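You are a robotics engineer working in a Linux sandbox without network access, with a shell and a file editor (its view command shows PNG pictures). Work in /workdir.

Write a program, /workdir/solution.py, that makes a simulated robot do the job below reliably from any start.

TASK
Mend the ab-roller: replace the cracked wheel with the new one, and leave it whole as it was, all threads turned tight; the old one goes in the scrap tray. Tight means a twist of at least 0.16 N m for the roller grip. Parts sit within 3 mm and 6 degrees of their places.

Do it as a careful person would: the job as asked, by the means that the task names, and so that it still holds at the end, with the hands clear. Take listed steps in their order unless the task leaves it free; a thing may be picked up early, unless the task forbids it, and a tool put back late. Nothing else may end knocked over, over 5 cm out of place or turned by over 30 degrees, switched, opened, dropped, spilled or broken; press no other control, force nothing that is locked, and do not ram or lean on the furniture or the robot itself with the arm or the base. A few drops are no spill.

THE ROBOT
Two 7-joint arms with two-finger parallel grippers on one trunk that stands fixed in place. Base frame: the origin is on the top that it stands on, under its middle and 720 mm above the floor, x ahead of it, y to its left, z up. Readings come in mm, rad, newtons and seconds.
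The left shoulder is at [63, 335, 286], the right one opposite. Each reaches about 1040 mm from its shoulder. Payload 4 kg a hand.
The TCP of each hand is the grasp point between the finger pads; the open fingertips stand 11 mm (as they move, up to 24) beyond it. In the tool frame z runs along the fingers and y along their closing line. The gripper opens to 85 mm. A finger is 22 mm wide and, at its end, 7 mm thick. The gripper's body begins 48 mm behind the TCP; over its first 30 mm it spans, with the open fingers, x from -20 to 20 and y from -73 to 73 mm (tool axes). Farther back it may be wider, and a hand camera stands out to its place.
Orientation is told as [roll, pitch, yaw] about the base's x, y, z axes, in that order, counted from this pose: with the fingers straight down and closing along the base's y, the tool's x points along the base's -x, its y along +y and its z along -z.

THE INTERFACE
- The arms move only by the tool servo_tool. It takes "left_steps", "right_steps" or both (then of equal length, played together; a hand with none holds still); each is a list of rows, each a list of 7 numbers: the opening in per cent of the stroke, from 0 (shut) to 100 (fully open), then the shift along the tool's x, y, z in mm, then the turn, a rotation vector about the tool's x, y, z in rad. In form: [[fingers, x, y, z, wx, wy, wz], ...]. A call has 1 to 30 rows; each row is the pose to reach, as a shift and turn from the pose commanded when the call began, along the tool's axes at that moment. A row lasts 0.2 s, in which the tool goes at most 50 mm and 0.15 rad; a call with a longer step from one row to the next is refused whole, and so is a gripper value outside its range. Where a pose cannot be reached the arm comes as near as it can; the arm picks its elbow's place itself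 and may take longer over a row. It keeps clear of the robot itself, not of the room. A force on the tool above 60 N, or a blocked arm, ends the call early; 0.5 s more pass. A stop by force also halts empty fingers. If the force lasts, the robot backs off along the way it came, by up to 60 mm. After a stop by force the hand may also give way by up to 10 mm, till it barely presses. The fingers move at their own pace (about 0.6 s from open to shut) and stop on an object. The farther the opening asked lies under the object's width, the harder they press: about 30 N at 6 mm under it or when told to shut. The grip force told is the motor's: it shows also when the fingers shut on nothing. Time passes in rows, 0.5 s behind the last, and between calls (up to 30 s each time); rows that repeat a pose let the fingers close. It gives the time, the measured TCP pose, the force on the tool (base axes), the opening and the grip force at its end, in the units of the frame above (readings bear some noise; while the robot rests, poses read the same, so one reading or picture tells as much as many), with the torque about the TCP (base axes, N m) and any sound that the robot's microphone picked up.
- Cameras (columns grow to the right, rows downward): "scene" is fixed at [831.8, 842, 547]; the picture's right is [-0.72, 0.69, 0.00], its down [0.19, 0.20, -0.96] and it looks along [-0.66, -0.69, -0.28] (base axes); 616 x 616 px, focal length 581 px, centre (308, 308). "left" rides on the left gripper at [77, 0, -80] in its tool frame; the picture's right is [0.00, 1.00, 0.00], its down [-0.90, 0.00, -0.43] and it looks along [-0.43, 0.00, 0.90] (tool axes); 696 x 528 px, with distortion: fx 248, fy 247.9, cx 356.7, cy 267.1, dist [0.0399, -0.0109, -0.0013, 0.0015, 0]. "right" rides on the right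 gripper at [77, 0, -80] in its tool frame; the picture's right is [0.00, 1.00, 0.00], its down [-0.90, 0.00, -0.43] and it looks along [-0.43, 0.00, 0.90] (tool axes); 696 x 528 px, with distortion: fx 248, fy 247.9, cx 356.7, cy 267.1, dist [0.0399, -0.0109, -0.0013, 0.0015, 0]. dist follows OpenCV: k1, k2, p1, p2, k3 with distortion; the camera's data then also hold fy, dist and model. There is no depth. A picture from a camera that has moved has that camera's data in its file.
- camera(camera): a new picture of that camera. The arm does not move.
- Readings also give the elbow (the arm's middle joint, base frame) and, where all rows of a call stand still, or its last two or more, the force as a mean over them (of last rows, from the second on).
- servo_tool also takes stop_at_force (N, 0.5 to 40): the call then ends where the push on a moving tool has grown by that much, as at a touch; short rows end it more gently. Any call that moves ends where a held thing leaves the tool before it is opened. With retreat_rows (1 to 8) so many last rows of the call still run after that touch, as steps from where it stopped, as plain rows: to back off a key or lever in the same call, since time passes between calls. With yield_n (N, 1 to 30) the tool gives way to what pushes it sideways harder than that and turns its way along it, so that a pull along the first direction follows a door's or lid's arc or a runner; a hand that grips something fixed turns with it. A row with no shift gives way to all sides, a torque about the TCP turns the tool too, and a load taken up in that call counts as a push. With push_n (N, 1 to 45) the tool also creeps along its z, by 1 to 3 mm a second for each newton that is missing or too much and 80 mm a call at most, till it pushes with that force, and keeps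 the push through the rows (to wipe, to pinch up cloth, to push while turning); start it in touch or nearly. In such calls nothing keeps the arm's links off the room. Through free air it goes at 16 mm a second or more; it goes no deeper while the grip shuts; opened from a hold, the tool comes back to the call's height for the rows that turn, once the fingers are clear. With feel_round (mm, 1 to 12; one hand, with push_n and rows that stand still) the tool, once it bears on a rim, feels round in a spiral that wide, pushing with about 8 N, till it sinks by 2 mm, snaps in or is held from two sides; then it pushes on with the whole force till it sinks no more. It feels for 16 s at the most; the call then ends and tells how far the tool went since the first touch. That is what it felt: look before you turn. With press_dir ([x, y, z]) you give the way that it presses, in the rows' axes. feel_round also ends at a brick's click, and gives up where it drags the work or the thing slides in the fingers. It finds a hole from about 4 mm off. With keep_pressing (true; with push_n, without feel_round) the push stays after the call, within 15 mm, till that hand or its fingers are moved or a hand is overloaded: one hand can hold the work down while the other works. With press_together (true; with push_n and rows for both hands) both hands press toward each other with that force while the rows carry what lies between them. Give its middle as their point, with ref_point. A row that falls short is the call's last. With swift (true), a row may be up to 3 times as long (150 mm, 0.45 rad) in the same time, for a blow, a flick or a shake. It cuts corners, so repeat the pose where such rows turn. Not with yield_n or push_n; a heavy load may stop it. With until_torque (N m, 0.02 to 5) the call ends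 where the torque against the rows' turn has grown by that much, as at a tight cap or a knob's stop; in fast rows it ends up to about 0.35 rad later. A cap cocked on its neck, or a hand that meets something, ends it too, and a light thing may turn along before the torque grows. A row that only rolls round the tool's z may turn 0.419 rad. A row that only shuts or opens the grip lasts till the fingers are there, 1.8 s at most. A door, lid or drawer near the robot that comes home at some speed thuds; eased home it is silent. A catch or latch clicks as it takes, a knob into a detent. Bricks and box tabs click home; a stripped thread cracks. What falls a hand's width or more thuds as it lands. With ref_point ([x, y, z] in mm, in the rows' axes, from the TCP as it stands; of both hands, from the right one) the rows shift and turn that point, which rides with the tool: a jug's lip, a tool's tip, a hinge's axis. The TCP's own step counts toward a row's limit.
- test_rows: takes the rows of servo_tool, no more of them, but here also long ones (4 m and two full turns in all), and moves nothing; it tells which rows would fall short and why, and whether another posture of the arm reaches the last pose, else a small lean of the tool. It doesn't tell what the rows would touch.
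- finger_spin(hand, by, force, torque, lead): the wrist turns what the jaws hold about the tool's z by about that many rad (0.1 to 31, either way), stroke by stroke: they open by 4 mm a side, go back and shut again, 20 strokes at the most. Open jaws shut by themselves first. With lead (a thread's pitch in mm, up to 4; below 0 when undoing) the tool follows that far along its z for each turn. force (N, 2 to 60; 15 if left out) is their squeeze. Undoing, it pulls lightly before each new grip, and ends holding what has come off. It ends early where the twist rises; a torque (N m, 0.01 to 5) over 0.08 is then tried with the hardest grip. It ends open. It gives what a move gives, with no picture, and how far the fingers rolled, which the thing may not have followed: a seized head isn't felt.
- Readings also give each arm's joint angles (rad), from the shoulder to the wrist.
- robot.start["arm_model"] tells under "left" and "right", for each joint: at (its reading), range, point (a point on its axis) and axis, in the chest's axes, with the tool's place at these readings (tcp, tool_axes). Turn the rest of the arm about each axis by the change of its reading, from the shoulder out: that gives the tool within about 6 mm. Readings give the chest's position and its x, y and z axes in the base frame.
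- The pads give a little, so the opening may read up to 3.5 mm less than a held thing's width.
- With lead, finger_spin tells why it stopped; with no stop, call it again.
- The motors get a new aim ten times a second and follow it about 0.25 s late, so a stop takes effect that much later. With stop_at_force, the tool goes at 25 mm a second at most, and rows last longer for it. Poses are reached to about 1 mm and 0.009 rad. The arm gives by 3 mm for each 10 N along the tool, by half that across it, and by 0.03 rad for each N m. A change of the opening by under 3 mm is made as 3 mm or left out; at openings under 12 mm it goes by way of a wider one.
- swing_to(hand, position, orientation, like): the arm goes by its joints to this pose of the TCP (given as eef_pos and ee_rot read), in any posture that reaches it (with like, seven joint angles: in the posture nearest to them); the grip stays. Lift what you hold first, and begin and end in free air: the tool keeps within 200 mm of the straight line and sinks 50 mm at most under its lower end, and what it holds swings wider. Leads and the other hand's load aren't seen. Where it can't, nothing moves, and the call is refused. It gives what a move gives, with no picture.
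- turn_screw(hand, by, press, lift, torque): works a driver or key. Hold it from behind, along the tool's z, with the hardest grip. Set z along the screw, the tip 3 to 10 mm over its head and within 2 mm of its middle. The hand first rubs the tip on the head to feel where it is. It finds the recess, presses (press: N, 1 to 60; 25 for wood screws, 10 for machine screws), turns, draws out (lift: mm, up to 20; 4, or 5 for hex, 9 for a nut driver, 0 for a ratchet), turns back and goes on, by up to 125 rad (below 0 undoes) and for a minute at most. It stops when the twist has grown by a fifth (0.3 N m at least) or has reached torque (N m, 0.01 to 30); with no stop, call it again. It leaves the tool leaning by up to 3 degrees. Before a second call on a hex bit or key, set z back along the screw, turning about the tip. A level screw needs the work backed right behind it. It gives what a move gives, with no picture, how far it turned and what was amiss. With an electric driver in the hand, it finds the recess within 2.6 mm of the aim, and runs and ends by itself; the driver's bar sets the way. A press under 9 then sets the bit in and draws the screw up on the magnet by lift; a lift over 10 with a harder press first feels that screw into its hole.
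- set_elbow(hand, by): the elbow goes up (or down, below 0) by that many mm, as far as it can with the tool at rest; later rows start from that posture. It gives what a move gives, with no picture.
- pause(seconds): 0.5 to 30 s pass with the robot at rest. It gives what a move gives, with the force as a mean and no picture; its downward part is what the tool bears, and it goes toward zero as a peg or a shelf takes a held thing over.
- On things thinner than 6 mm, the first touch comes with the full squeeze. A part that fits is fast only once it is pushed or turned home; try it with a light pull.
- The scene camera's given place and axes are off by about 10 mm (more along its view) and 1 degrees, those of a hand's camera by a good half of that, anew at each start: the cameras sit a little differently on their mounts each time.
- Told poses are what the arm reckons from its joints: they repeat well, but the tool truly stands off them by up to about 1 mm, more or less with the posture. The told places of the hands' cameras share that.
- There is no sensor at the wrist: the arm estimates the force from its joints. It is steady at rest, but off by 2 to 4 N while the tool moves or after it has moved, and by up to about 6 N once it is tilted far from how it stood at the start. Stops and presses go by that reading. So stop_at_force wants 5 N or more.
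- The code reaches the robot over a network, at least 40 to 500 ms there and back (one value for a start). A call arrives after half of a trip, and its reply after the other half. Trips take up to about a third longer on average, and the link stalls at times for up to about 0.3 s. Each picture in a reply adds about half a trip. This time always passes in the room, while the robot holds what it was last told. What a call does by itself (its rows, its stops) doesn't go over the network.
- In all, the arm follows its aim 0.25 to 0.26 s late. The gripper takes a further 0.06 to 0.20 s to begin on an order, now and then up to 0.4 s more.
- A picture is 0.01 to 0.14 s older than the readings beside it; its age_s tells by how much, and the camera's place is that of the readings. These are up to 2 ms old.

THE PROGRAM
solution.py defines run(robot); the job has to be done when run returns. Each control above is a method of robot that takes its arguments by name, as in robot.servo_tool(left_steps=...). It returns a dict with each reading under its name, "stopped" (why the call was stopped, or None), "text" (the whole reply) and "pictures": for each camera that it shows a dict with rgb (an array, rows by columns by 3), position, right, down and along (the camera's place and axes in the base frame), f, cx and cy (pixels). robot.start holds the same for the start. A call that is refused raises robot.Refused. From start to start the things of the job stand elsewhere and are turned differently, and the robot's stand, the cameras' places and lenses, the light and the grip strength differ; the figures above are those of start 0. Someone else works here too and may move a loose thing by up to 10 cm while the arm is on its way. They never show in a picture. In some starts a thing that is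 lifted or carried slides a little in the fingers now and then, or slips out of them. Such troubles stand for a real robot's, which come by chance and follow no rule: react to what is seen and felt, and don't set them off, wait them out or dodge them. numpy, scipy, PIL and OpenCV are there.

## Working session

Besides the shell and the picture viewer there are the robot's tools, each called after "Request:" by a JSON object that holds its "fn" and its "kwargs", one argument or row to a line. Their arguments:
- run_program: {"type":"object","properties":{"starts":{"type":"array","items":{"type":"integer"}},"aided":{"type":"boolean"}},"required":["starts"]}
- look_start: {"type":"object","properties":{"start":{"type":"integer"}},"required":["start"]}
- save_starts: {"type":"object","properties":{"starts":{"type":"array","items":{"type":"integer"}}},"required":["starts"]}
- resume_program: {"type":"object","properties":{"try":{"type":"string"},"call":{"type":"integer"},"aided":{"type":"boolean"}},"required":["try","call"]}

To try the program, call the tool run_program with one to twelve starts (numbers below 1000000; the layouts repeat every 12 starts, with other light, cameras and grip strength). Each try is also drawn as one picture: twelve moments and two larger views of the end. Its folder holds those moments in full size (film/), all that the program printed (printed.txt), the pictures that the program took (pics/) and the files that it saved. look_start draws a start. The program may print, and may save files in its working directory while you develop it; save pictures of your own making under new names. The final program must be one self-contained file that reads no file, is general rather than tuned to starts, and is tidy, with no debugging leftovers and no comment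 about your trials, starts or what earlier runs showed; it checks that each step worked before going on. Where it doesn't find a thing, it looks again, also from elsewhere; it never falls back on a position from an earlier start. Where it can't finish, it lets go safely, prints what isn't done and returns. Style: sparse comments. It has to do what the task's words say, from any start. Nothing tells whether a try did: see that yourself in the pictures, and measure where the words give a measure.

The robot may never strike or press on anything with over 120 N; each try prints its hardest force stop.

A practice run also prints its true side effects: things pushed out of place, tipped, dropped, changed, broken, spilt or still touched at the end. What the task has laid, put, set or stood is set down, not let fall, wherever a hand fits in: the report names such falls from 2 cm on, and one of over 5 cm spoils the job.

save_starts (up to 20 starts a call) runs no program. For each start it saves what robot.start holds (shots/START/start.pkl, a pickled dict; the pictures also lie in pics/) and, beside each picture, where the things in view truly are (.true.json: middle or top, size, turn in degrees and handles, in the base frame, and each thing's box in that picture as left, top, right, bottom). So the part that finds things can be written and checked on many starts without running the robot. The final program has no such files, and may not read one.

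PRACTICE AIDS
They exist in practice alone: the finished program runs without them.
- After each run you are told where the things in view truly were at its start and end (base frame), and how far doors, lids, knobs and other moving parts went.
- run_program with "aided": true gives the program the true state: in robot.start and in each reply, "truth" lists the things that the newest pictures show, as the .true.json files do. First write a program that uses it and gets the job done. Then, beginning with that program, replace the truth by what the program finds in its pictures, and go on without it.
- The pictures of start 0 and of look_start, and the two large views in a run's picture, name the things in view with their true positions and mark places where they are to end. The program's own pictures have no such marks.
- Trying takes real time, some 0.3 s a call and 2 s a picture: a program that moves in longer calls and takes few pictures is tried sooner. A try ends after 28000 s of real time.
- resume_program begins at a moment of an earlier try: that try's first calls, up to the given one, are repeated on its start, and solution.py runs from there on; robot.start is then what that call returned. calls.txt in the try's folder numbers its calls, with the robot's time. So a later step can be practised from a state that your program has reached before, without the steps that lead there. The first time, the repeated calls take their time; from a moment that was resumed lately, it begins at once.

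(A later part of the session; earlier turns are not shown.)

View /tmp/z.png

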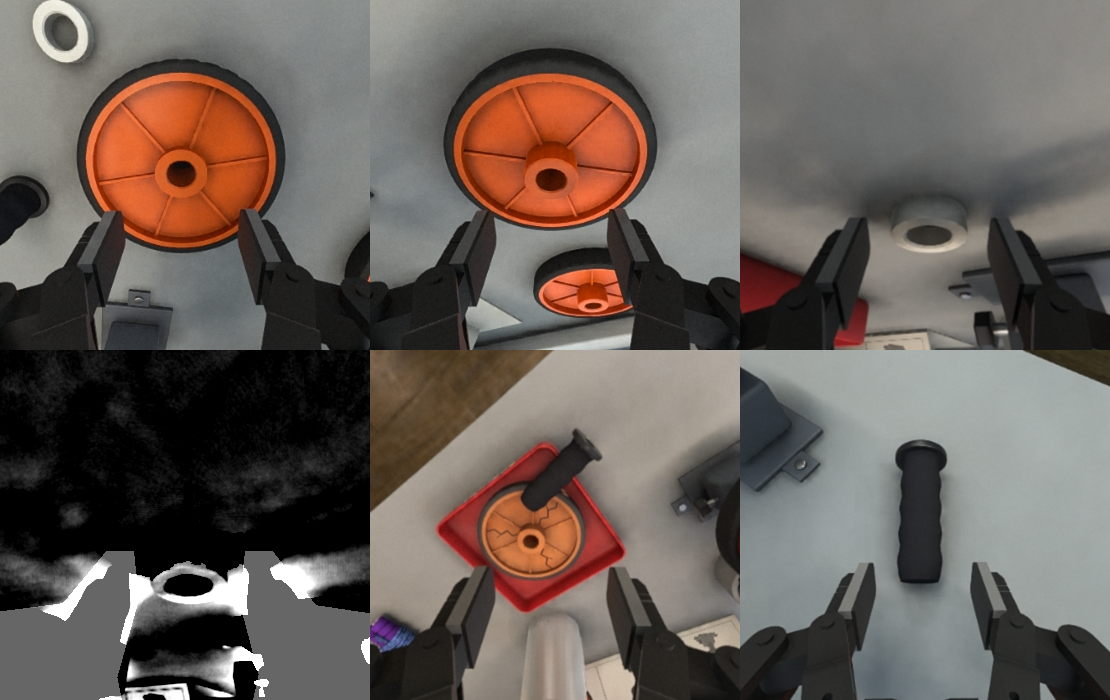

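```bash
cd /workdir/dev; ls -la; cat build.sh; cat p1_vision.py
```

```text
total 180
drwxr-xr-x 2 agent agent  4096 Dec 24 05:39 .
drwxr-xr-x 9 agent agent  4096 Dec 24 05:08 ..
-rwxr-xr-x 1 agent agent   266 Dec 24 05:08 build.sh
-rw-r--r-- 1 agent agent 51916 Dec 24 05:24 core.py
-rw-r--r-- 1 agent agent  2431 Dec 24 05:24 debug.py
-rw-r--r-- 1 agent agent   739 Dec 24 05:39 drops.py
-rw-r--r-- 1 agent agent  2898 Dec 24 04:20 fit0.py
-rw-r--r-- 1 agent agent  2310 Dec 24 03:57 lib0.py
-rw-r--r-- 1 agent agent  3833 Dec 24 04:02 lib1.py
-rw-r--r-- 1 agent agent   772 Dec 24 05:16 ov.py
-rw-r--r-- 1 agent agent 15101 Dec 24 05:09 p1_vision.py
-rw-r--r-- 1 agent agent  8392 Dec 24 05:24 p2_arm.py
-rw-r--r-- 1 agent agent 28423 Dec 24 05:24 p3_job.py
-rw-r--r-- 1 agent agent   876 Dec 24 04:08 sheet.py
-rw-r--r-- 1 agent agent   891 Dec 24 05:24 sum.py
-rw-r--r-- 1 agent agent   906 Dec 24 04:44 t_bench.py
-rw-r--r-- 1 agent agent   989 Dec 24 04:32 t_col.py
-rw-r--r-- 1 agent agent   701 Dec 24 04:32 t_scene.py
-rw-r--r-- 1 agent agent   475 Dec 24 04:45 t_spot.py
-rw-r--r-- 1 agent agent  1656 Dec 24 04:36 util.py
-rw-r--r-- 1 agent agent  1032 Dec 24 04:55 x1.py
-rw-r--r-- 1 agent agent  1040 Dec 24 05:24 x_drop.py
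#!/bin/sh
cd /workdir
cat dev/p1_vision.py dev/p2_arm.py dev/p3_job.py > dev/core.py
if [ "$1" = final ]; then cp dev/core.py solution.py; else cat dev/core.py dev/debug.py $1 > solution.py; fi
python3 -m py_compile solution.py && (cd dev; python3 -c "import core")
"""Mend the ab-roller: strip the axle, scrap the cracked wheel, rebuild it with the new one.

Lengths are in mm, angles in rad. A part's pose is its foot (the middle of its
underside) and its axis.
"""
from dataclasses import dataclass, field, replace
from functools import cached_property
from itertools import islice

import cv2
import numpy as np
from scipy import ndimage
from scipy.optimize import least_squares
from scipy.spatial.transform import Rotation

UP = np.array([0.0, 0.0, 1.0])
RIM_RADIUS, RIM_HEIGHT = 68.0, 22.0
LOWEST_SEAT, STUD_TOP = 112.0, 206.0
TRAY_HALF, TRAY_HEIGHT, TRAY_FLOOR = 95.0, 35.0, 4.0
PITCH, TURNS = 1.75, 4
FINE = 2.5


class Retry(Exception):
    """A step did not work, and may be tried again."""


class GiveUp(Exception):
    """The job cannot be finished."""


def unit(v):
    return v / np.linalg.norm(v, axis=-1, keepdims=True)


def wrap(angle):
    return (angle + np.pi) % (2 * np.pi) - np.pi


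def turn(rotvec):
    return Rotation.from_rotvec(rotvec).as_matrix()


def turn_between(a, b):
    return Rotation.from_matrix(a.T @ b).as_rotvec()


def tipping(a, b):
    """The shortest turn that takes the direction a to b."""
    normal = np.cross(a, b) + 1e-12
    return turn(unit(normal) * np.arctan2(np.linalg.norm(normal), a @ b))


def direction(heading, tilt=np.pi / 2):
    return np.array([np.cos(heading) * np.sin(tilt), np.sin(heading) * np.sin(tilt), np.cos(tilt)])


def at(place, z):
    return np.array([place[0], place[1], z], float)


def apart(a, b):
    return np.linalg.norm(np.asarray(a)[..., :2] - np.asarray(b)[..., :2], axis=-1)


def grid(centre, half, step, z):
    span = np.arange(-half, half + step / 2, step)
    x, y = np.meshgrid(centre[0] + span, centre[1] + span, indexing="ij")
    return np.stack([x, y, np.full_like(x, z)], -1)


# ---------------------------------------------------------------- parts

def arc(height, radius, first, last, count, outward=(1, 0)):
    """Outline rows: height, radius, angle from the camera's side, the way out (radial, axial)."""
    return [(height, radius, a, *outward) for a in np.radians(np.linspace(first, last, count))]


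@dataclass(eq=False)
class Kind:
    colour: str
    radius: float
    height: float
    held_width: float
    outline: np.ndarray
    band: float


WHEEL = Kind("orange", 75, 36, 37.4, np.array(arc(RIM_HEIGHT, RIM_RADIUS, 0, 355, 72)), 3.5)
SPACER = Kind("white", 17.3, 12, 34.3, np.array(
    arc(12, 17.3, 80, 280, 24) + arc(12, 10, -100, 100, 14, (-1, 0))), 3.0)
GRIP = Kind("black", 21, 100, 31.7, np.array(
    arc(97, 15.5, 100, 260, 14) + arc(1, 20.5, -70, 70, 10)
    + [row for z in range(30, 95, 6) for row in arc(z, 15.5, -80, 80, 2)]), 4.0)
LYING_GRIP = replace(GRIP, outline=np.array(
    [row for z in range(14, 95, 8) for row in arc(z, 15.5, -90, 90, 2)]
    + arc(100, 12, -90, 90, 2, (0.4, 1.5)) * 3 + arc(0, 17, -90, 90, 2, (1, -1)) * 3))


# ---------------------------------------------------------------- seeing

class View:
    """One picture with its camera's geometry; mount corrects the told place and axes."""

    def __init__(self, picture, mount=None):
        self.picture = picture
        self.mount = np.zeros(6) if mount is None else mount
        self.lens = np.array([[picture["f"], 0, picture["cx"]],
                              [0, picture.get("fy", picture["f"]), picture["cy"]], [0, 0, 1]])
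        self.dist = np.array(picture.get("dist", np.zeros(5)), float)
        rgb = cv2.GaussianBlur(picture["rgb"].astype(np.float32), (0, 0), 0.7)
        high, low = rgb.max(2), rgb.min(2)
        grey = (low > 0.78 * high) & (low > 60) & (high < 235)
        tint = np.median(rgb[grey], axis=0) if grey.sum() > 2000 else np.full(3, 150, np.float32)
        self.rgb = rgb / tint
        self.clear = np.ones(rgb.shape[:2], np.float32)

    def camera(self):
        axes = np.column_stack([self.picture[k] for k in ("right", "down", "along")])
        return self.picture["position"] + axes @ self.mount[:3], axes @ turn(self.mount[3:])

    def project(self, points):
        origin, axes = self.camera()
        local = (points - origin) @ axes
        depth = np.maximum(local[..., 2], 0.45 * np.hypot(local[..., 0], local[..., 1]) + 1e-6)
        x, y = local[..., 0] / depth, local[..., 1] / depth
        k1, k2, p1, p2, k3 = self.dist
        rr = x * x + y * y
        gain = 1 + rr * (k1 + rr * (k2 + rr * k3))
        bent = np.stack([x * gain + 2 * p1 * x * y + p2 * (rr + 2 * x * x),
                         y * gain + 2 * p2 * x * y + p1 * (rr + 2 * y * y)], -1)
        return bent * self.lens.diagonal()[:2] + self.lens[:2, 2]

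    def cast(self, pixels, through, normal):
        """Where the pixels' rays meet the planes through the given points."""
        origin, axes = self.camera()
        flat = cv2.undistortPoints(pixels.reshape(-1, 1, 2), self.lens, self.dist).reshape(-1, 2)
        rays = np.column_stack([flat, np.ones(len(flat))]) @ axes.T
        return origin + rays * (((through - origin) @ normal) / (rays @ normal))[:, None]

    def sample(self, image, points, order=1):
        pixels = self.project(points)
        return ndimage.map_coordinates(image, [pixels[..., 1], pixels[..., 0]], order=order)

    def hide(self, points):
        hull = cv2.convexHull(self.project(points).round().astype(np.int32))
        cv2.fillConvexPoly(self.clear, hull, 0)

    def _hue_mask(self, lowest, highest):
        r, g, b = self.rgb.transpose(2, 0, 1)
        hue = (g - b) / np.maximum(r - b, 1e-3)
        mask = (r - b > np.minimum(0.42 * r, 0.3)) & (r > 0.42) & (hue > lowest) & (hue < highest)
        return mask.astype(np.float32)

    @cached_property
    def orange(self):
        return self._hue_mask(0.13, 0.55)

    @cached_property
    def red(self):
        return self._hue_mask(-0.25, 0.11)

    @cached_property
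    def black(self):
        return (self.rgb.max(2) < 0.48).astype(np.float32) * self.clear

    @cached_property
    def white(self):
        level = self.rgb.min(2)
        around = cv2.medianBlur(np.clip(level * 128, 0, 255).astype(np.uint8), 71) / 128
        return np.clip((level - around) / 0.25, 0, 1).astype(np.float32) * (level > 0.7)

    @cached_property
    def bare(self):
        """Smooth grey, as the bench is where nothing lies on it."""
        soft = cv2.GaussianBlur(self.rgb, (0, 0), 1.2)
        r, g, b = soft.transpose(2, 0, 1)
        grey = (abs(r - g) < 0.12 * g) & (b - g > -0.1 * g) & (b - g < 0.25 * g) & (g > 0.5)
        return (grey & (np.hypot(*np.gradient(g)) < 0.028)).astype(np.float32)

    def contrast(self, kind):
        """An image in which the part is brighter than what lies round it."""
        if kind is WHEEL:
            return self.rgb[..., 0]
        return self.rgb.min(2) if kind is SPACER else -self.rgb.max(2)


def outline(view, kind, foot, axis=UP, every=1):
    """Outline points and outward directions for one foot or an array of feet."""
    height, radius, angle, sideways, endways = (c[:, None] for c in kind.outline[::every].T)
    side = unit(np.cross(axis, view.camera()[0] - foot) + 1e-9)[..., None, :]
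    radial = np.cos(angle) * np.cross(side, axis) + np.sin(angle) * side
    return foot[..., None, :] + height * axis + radius * radial, sideways * radial + endways * axis


def likeness(view, kind, feet, axis=UP):
    """From 1, where the part's colour ends just at its outline, down to 0 or less."""
    points, out = outline(view, kind, feet, axis, every=2 if kind is WHEEL else 1)
    mask = getattr(view, kind.colour)
    inner, outer = points - kind.band * out, points + kind.band * out
    seen = view.sample(view.clear, outer, 0)
    agree = (view.sample(mask, inner) - view.sample(mask, outer)) * seen
    return agree.sum(-1) / np.maximum(seen.sum(-1), 0.6 * seen.shape[-1])


def candidates(view, kind, feet, least=0.5, axis=UP):
    """Those of the feet at which the part is likely to be, with their likeness, the best first."""
    feet = feet.reshape(-1, 3)
    points, out = outline(view, kind, feet, axis, every=len(kind.outline) // 4)
    inner = view.sample(getattr(view, kind.colour), points - kind.band * out, 0)
    feet = feet[inner.mean(-1) > 0.45]
    scores = likeness(view, kind, feet, axis)
    found = []
    while len(feet) and scores.max() > least and len(found) < 5:
        best = feet[scores.argmax()]
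        found.append((best, scores.max()))
        keep = apart(feet, best) > 1.5 * kind.radius
        feet, scores = feet[keep], scores[keep]
    return found


def trace(view, kind, foot, axis, reach):
    """The edge pixels near the expected outline, and the outline rows they belong to."""
    points, out = outline(view, kind, foot, axis)
    shifts = np.linspace(-reach, reach, 41)
    lines = points[:, None] + shifts[:, None] * out[:, None]
    fall = -ndimage.gaussian_filter1d(view.sample(view.contrast(kind), lines), 2, order=1)
    index = np.arange(len(points))
    peak = fall[:, 1:-1].argmax(1) + 1
    before, top, after = (fall[index, peak + k] for k in (-1, 0, 1))
    fine = np.clip(0.5 * (after - before) / np.maximum(2 * top - before - after, 1e-9), -1, 1)
    edge = points + (shifts[peak] + fine * reach / 20)[:, None] * out
    good = (top > max(0.35 * np.percentile(top, 75), 0.003)) & (abs(peak - 20) < 18)
    good &= view.sample(view.clear, edge + 2 * out) * view.sample(view.clear, edge - 2 * out) > 0.99
    if kind is WHEEL:
        good &= view.sample(view.orange, edge - 3 * out) > view.sample(view.orange, edge + 3 * out)
    return view.project(edge[good]), kind.outline[good]


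def misfit(view, edges, foot, axis):
    pixels, rows = edges
    centres = foot + rows[:, :1] * axis
    return np.linalg.norm(view.cast(pixels, centres, axis) - centres, axis=1) - rows[:, 1]


def fit(view, kind, foot, axis=UP, freedoms=2, reach=6.0):
    """Refine x, y, then z, then the tilt, as far as freedoms goes. None if it isn't there."""
    def pose(values):
        full = np.concatenate([values, np.zeros(5 - freedoms)])
        return foot + full[:3], turn([full[3] / 100, full[4] / 100, 0]) @ axis

    values = np.zeros(freedoms)
    for span in (reach, (reach + 3) / 2, 3.0):
        edges = trace(view, kind, *pose(values), span)
        if len(edges[0]) < 0.35 * len(kind.outline):
            return None
        result = least_squares(lambda v: misfit(view, edges, *pose(v)), values,
                               loss="soft_l1", f_scale=0.4)
        values = result.x
    return pose(values) if (abs(result.fun) < 1.2).sum() > 0.45 * len(kind.outline) else None


def upright_parts(view, kind, feet):
    for foot, _ in candidates(view, kind, feet, 0.55):
        if pose := fit(view, kind, foot):
            yield pose


def tilted_wheels(view, feet):
    for tilt, count in ((0.0, 1), (0.3, 6), (0.6, 10)):
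        raised = feet[::3] + WHEEL.radius * np.sin(tilt) * UP
        for heading in np.arange(count) * 2 * np.pi / count:
            axis = direction(heading, tilt)
            for foot, _ in candidates(view, WHEEL, raised, 0.25, axis):
                pose = fit(view, WHEEL, foot, axis, freedoms=5, reach=14)
                if pose and likeness(view, WHEEL, *pose) > 0.6:
                    if pose[0][2] - WHEEL.radius * apart(pose[1], UP) > -12:
                        yield pose


def lying_grips(view, feet):
    def flange(pose):
        foot, axis = pose
        side = unit(np.cross(axis, view.camera()[0] - foot))
        points = foot + np.arange(-5, 9)[:, None, None] * axis + np.outer([-18.5, 18.5], side)
        return view.sample(view.contrast(GRIP), points).mean(1).max()

    middles = feet + 18 * UP
    middles = middles[view.sample(view.black, middles, 0) > 0]
    found = [(score, foot + 50 * direction(heading), heading) for heading in np.radians(np.arange(0, 180, 12))
             for foot, score in candidates(view, LYING_GRIP, middles - 50 * direction(heading), 0.5, direction(heading))]
    for _, middle, heading in sorted(found, key=lambda f: -f[0])[:6]:
        near, headings = grid(middle, 10, 1, middle[2]).reshape(-1, 3), heading + np.radians(np.arange(-12, 13, 2))
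        scores = np.array([likeness(view, LYING_GRIP, near - 50 * direction(h), direction(h)) for h in headings])
        if scores.max() > 0.7:
            rows, columns = np.nonzero(scores > scores.max() - 0.04)
            axes = [direction(headings[rows].mean() + flip, np.pi / 2 + 0.05) for flip in (0, np.pi)]
            yield max(((near[columns].mean(0) - 50 * axis, axis) for axis in axes), key=flange)


def sightings(view, kind, feet):
    """Poses of parts of that kind that rest on any of these points, upright ones first."""
    yield from upright_parts(view, kind, feet)
    if kind is WHEEL:
        yield from tilted_wheels(view, feet)
    if kind is GRIP:
        yield from lying_grips(view, feet)


def calibrate(views, foot):
    """The camera mount's error and the wheel's foot, from several views of one level wheel."""
    traces = []
    for view in views:
        near = candidates(view, WHEEL, grid(foot, 40, FINE, foot[2]), 0.2)
        pose = fit(view, WHEEL, near[0][0], freedoms=3, reach=10) if near else None
        if pose:
            edges = trace(view, WHEEL, *pose, 3.0)
            doubt = 0.1 + 0.0015 * np.linalg.norm(view.camera()[0] - foot)
            traces.append((view, edges, np.sqrt(2 / len(edges[0])) / doubt))
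    if len(traces) < 4:
        raise Retry("the roller's wheel is not seen well enough")

    def errors(values):
        for view in views:
            view.mount = values[:6] * [1, 1, 1, 0.002, 0.002, 0.002]
        return np.concatenate([values[:6] / 5] + [
            weight * misfit(view, edges, at(values[6:], foot[2]), UP) for view, edges, weight in traces])

    values = least_squares(errors, [0] * 6 + [*foot[:2]], loss="soft_l1", f_scale=0.7).x
    errors(values)
    return views[0].mount, at(values[6:], foot[2])


def roller_candidates(view):
    """Places where a wheel is seen at the upper seat with the black grip above it."""
    seat = LOWEST_SEAT + WHEEL.height
    found = []
    for foot, score in candidates(view, WHEEL, grid((200, 0), 1100, FINE, seat), 0.3):
        column = foot + np.outer(np.linspace(70, 135, 8), UP)
        found.append((foot, score * view.sample(view.black, column).mean()))
    return sorted((f for f in found if f[1] > 0.2), key=lambda f: -f[1])


def find_tray(view):
    """The middle of the red tray if the whole of it shows, else None."""
    step = 2.5
    cells = grid(view.camera()[0], 600, step, TRAY_FLOOR)
    red = view.sample(view.red, cells) * view.sample(view.red, cells + (TRAY_HEIGHT - TRAY_FLOOR) * UP)
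    red = ndimage.binary_opening(red > 0.5, iterations=1).astype(np.uint8)
    for contour in cv2.findContours(red, cv2.RETR_EXTERNAL, cv2.CHAIN_APPROX_SIMPLE)[0]:
        (col, row), sides, _ = cv2.minAreaRect(contour)
        filled = cv2.contourArea(contour) > 0.75 * sides[0] * sides[1]
        if filled and all(abs(step * (side + 1) - 2 * TRAY_HALF) < 10 for side in sides):
            return cells[0, 0] + step * np.array([row, col, 0])
    return None
```

```bash
cd /workdir/dev; cat p2_arm.py
```

```text
# ---------------------------------------------------------------- moving

STROKE = 85.0
FINGERTIP = 24.0
PINCH = 15.0
LOOKOUT = 450.0
MAST = np.array([-35.0, 0.0, 0.0])
HAND_SPHERES = np.array([
    (0, 32, 12, 12), (0, -32, 12, 12), (0, 42, -18, 18), (0, -42, -18, 18),
    (0, 46, -55, 26), (0, -46, -55, 26), (85, 0, -98, 28), (-48, 0, -110, 28),
    (55, 0, -160, 45), (0, 0, -120, 42), (0, 0, -200, 45), (0, 0, -290, 70)], float)


def tool_axes(heading, lean=0.0):
    """Fingers down, the camera on the heading's side, the wrist leaning that way."""
    return turn(heading * UP) @ turn([0, lean, 0]) @ np.diag([1.0, -1.0, -1.0])


def heading_of(axes):
    return np.arctan2(axes[0, 1], -axes[1, 1])


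class Arm:
    def __init__(self, robot, side):
        self.robot, self.side = robot, side
        self.reading = robot.start
        self.opening = STROKE
        self.mount = np.zeros(6)
        model = robot.start["arm_model"][side]
        chest, axes = robot.start["chest position"], np.array(robot.start["chest axes"])
        joints = chest + np.array(model["point"] + [model["tcp"]]) @ axes
        self.shoulder = at(joints[0], joints[1][2])
        self.lengths = upper, fore, _ = np.linalg.norm(np.diff(joints[1::2], axis=0), axis=1)
        bend = model["range"][3][1]
        self.nearest = np.sqrt(upper ** 2 + fore ** 2 + 2 * upper * fore * np.cos(bend)) + 18
        self.farthest = upper + fore - 35
        inmost = np.arcsin(105 / apart(MAST, self.shoulder)) - abs(self.bearing(MAST))
        self.bearings = np.sort(np.sign(self.shoulder[1]) * np.array([inmost, 2.3]))

    def read(self, name):
        return np.array(self.reading[f"{self.side}_{name}"], float)

    @property
    def position(self):
        return self.read("eef_pos")

    @property
    def axes(self):
        return Rotation.from_euler("xyz", self.read("ee_rot")).as_matrix() * [-1, 1, -1]

    @property
    def heading(self):
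        return heading_of(self.axes)

    @property
    def width(self):
        return float(self.read("grip_width"))

    def bearing(self, place):
        return np.arctan2(place[1] - self.shoulder[1], place[0] - self.shoulder[0])

    def outward(self, bearing, distance, z):
        return at(self.shoulder + distance * direction(bearing), z)

    def reaches(self, position, axes):
        """Whether the arm gets there with its elbow up, clear of the mast and of its joints' ends."""
        upper, fore, hand = self.lengths
        wrist = position - hand * axes[:, 2]
        bearing, span = self.bearing(wrist), np.linalg.norm(wrist - self.shoulder)
        if not (self.bearings[0] < bearing < self.bearings[1] and self.nearest < span < self.farthest):
            return False
        tilt = np.arccos((wrist[2] - self.shoulder[2]) / span)
        tilt += np.arccos((fore ** 2 + span ** 2 - upper ** 2) / (2 * fore * span))
        return direction(bearing, tilt) @ axes[:, 2] > np.cos(1.9)

    def play(self, rows, **options):
        """Play rows of shift and turn; returns why the call stopped early, if it did."""
        steps = [[100 * self.opening / STROKE, *map(float, row)] for row in rows]
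        self.reading = self.robot.servo_tool(**{f"{self.side}_steps": steps}, **options)
        return self.reading["stopped"]

    def follow(self, poses, **options):
        for first in range(0, len(poses), 20):
            start, axes = self.position, self.axes
            stopped = self.play([[*(p - start) @ axes, *turn_between(axes, r)]
                                 for p, r in poses[first:first + 20]], **options)
            if stopped:
                return stopped
        return None

    def go(self, position, axes=None, step=30.0, **options):
        start, begin = self.position, self.axes
        swing = turn_between(begin, begin if axes is None else axes)
        count = int(max(np.linalg.norm(position - start) / step, np.linalg.norm(swing) / 0.13)) + 1
        return self.follow([(start + t * (position - start), begin @ turn(t * swing))
                            for t in np.arange(1, count + 1) / count], **options)

    def feel(self, position, axes=None, force=6.0, step=4.0):
        """Go gently; true if something stopped the hand."""
        return bool(self.go(position, axes, step, stop_at_force=force))

    def feel_in(self):
        """Push down lightly and feel round for the hole."""
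        self.play([np.zeros(6)] * 3, push_n=8, feel_round=5, press_dir=(-UP @ self.axes).tolist())

    def sweep(self, position, axes):
        """Go round the arm's own base, never rolling the wrist through its dead zone."""
        def polar(p, r):
            heading = heading_of(r)
            state = [self.bearing(p), apart(p, self.shoulder), p[2], wrap(heading - self.bearing(p))]
            return np.array(state), turn(-heading * UP) @ r

        (start, begin), (end, final) = polar(self.position, self.axes), polar(position, axes)
        change, swing = end - start, turn_between(begin, final)
        length = np.linalg.norm(change[:3] * [max(start[1], end[1]), 1, 1])
        count = int(max(length / 35, np.hypot(change[0] + change[3], np.linalg.norm(swing)) / 0.13)) + 1
        poses = []
        for t in np.arange(1, count + 1) / count:
            bearing, distance, z, roll = start + t * change
            poses.append((self.outward(bearing, distance, z),
                          turn((bearing + roll) * UP) @ begin @ turn(t * swing)))
        return self.follow(poses)

    def raise_elbow(self):
        """Rolling the hand swings the elbow out; bring it back once it strays behind the shoulder."""
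        offset = self.read("elbow") - self.shoulder
        if offset[0] < -100 and abs(offset @ direction(self.bearing(self.position) + np.pi / 2)) > 100:
            self.reading = self.robot.set_elbow(hand=self.side, by=300)
            return self.reading["stopped"]
        return None

    def travel(self, position, axes, height):
        """Up to the height, across, and down."""
        stopped = None
        if apart(position, self.position) > 12 or np.linalg.norm(turn_between(self.axes, axes)) > 0.1:
            if self.position[2] < height - 2:
                stopped = self.go(at(self.position, height))
            stopped = stopped or self.raise_elbow() or self.sweep(at(position, max(height, position[2])), axes)
            stopped = stopped or self.raise_elbow()
        if not stopped and np.linalg.norm(position - self.position) > 1.5:
            stopped = self.go(position, axes)
        if stopped or np.linalg.norm(position - self.position) > 8:
            raise Retry(f"the {self.side} hand did not arrive ({(stopped or 'out of reach').split(';')[0]})")

    def fingers(self, opening):
        self.opening = opening
        self.play([np.zeros(6)] * 2)

    def roll(self, angle, sink=0.0, step=0.4, **options):
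        """Turn about the tool's z, clockwise as seen from above if the angle is positive."""
        count = int(abs(angle) / step) + 1
        return self.play(np.outer(np.arange(1, count + 1) / count, [0, 0, sink, 0, 0, angle]), **options)

    def view(self, picture):
        view = View(picture, self.mount)
        inner = self.width / 2 - 2
        for side in (1, -1):
            for section in (((inner, 26), (inner + 12, 26), (inner, -26), (inner + 18, -26)),
                            ((inner, -14), (inner + 38, -22), (0, -85), (82, -85))):
                corners = [(x, side * y, z) for x in (-14, 14) for y, z in section]
                corners += [(22, side * y, z) for y, z in section if section[0][1] < 0]
                view.hide(self.position + np.array(corners) @ self.axes.T)
        palm = [(x, y, z) for x in (-35, 35) for y in (-45, 45) for z in (-52, -90)]
        view.hide(self.position + np.array(palm) @ self.axes.T)
        return view

    def look(self):
        return self.view(self.robot.camera(camera=self.side)["pictures"][self.side])

    def look_from(self, place, height=LOOKOUT):
        bearing = np.clip(self.bearing(place), *self.bearings)
        distance = np.clip(apart(place, self.shoulder), 190, 480)
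        self.travel(self.outward(bearing, distance, height), tool_axes(bearing), height)
        return self.look()

    def stand_aside(self):
        bearing = np.copysign(0.45, self.shoulder[1])
        self.travel(self.outward(bearing, 330, LOOKOUT), tool_axes(bearing), LOOKOUT)
```

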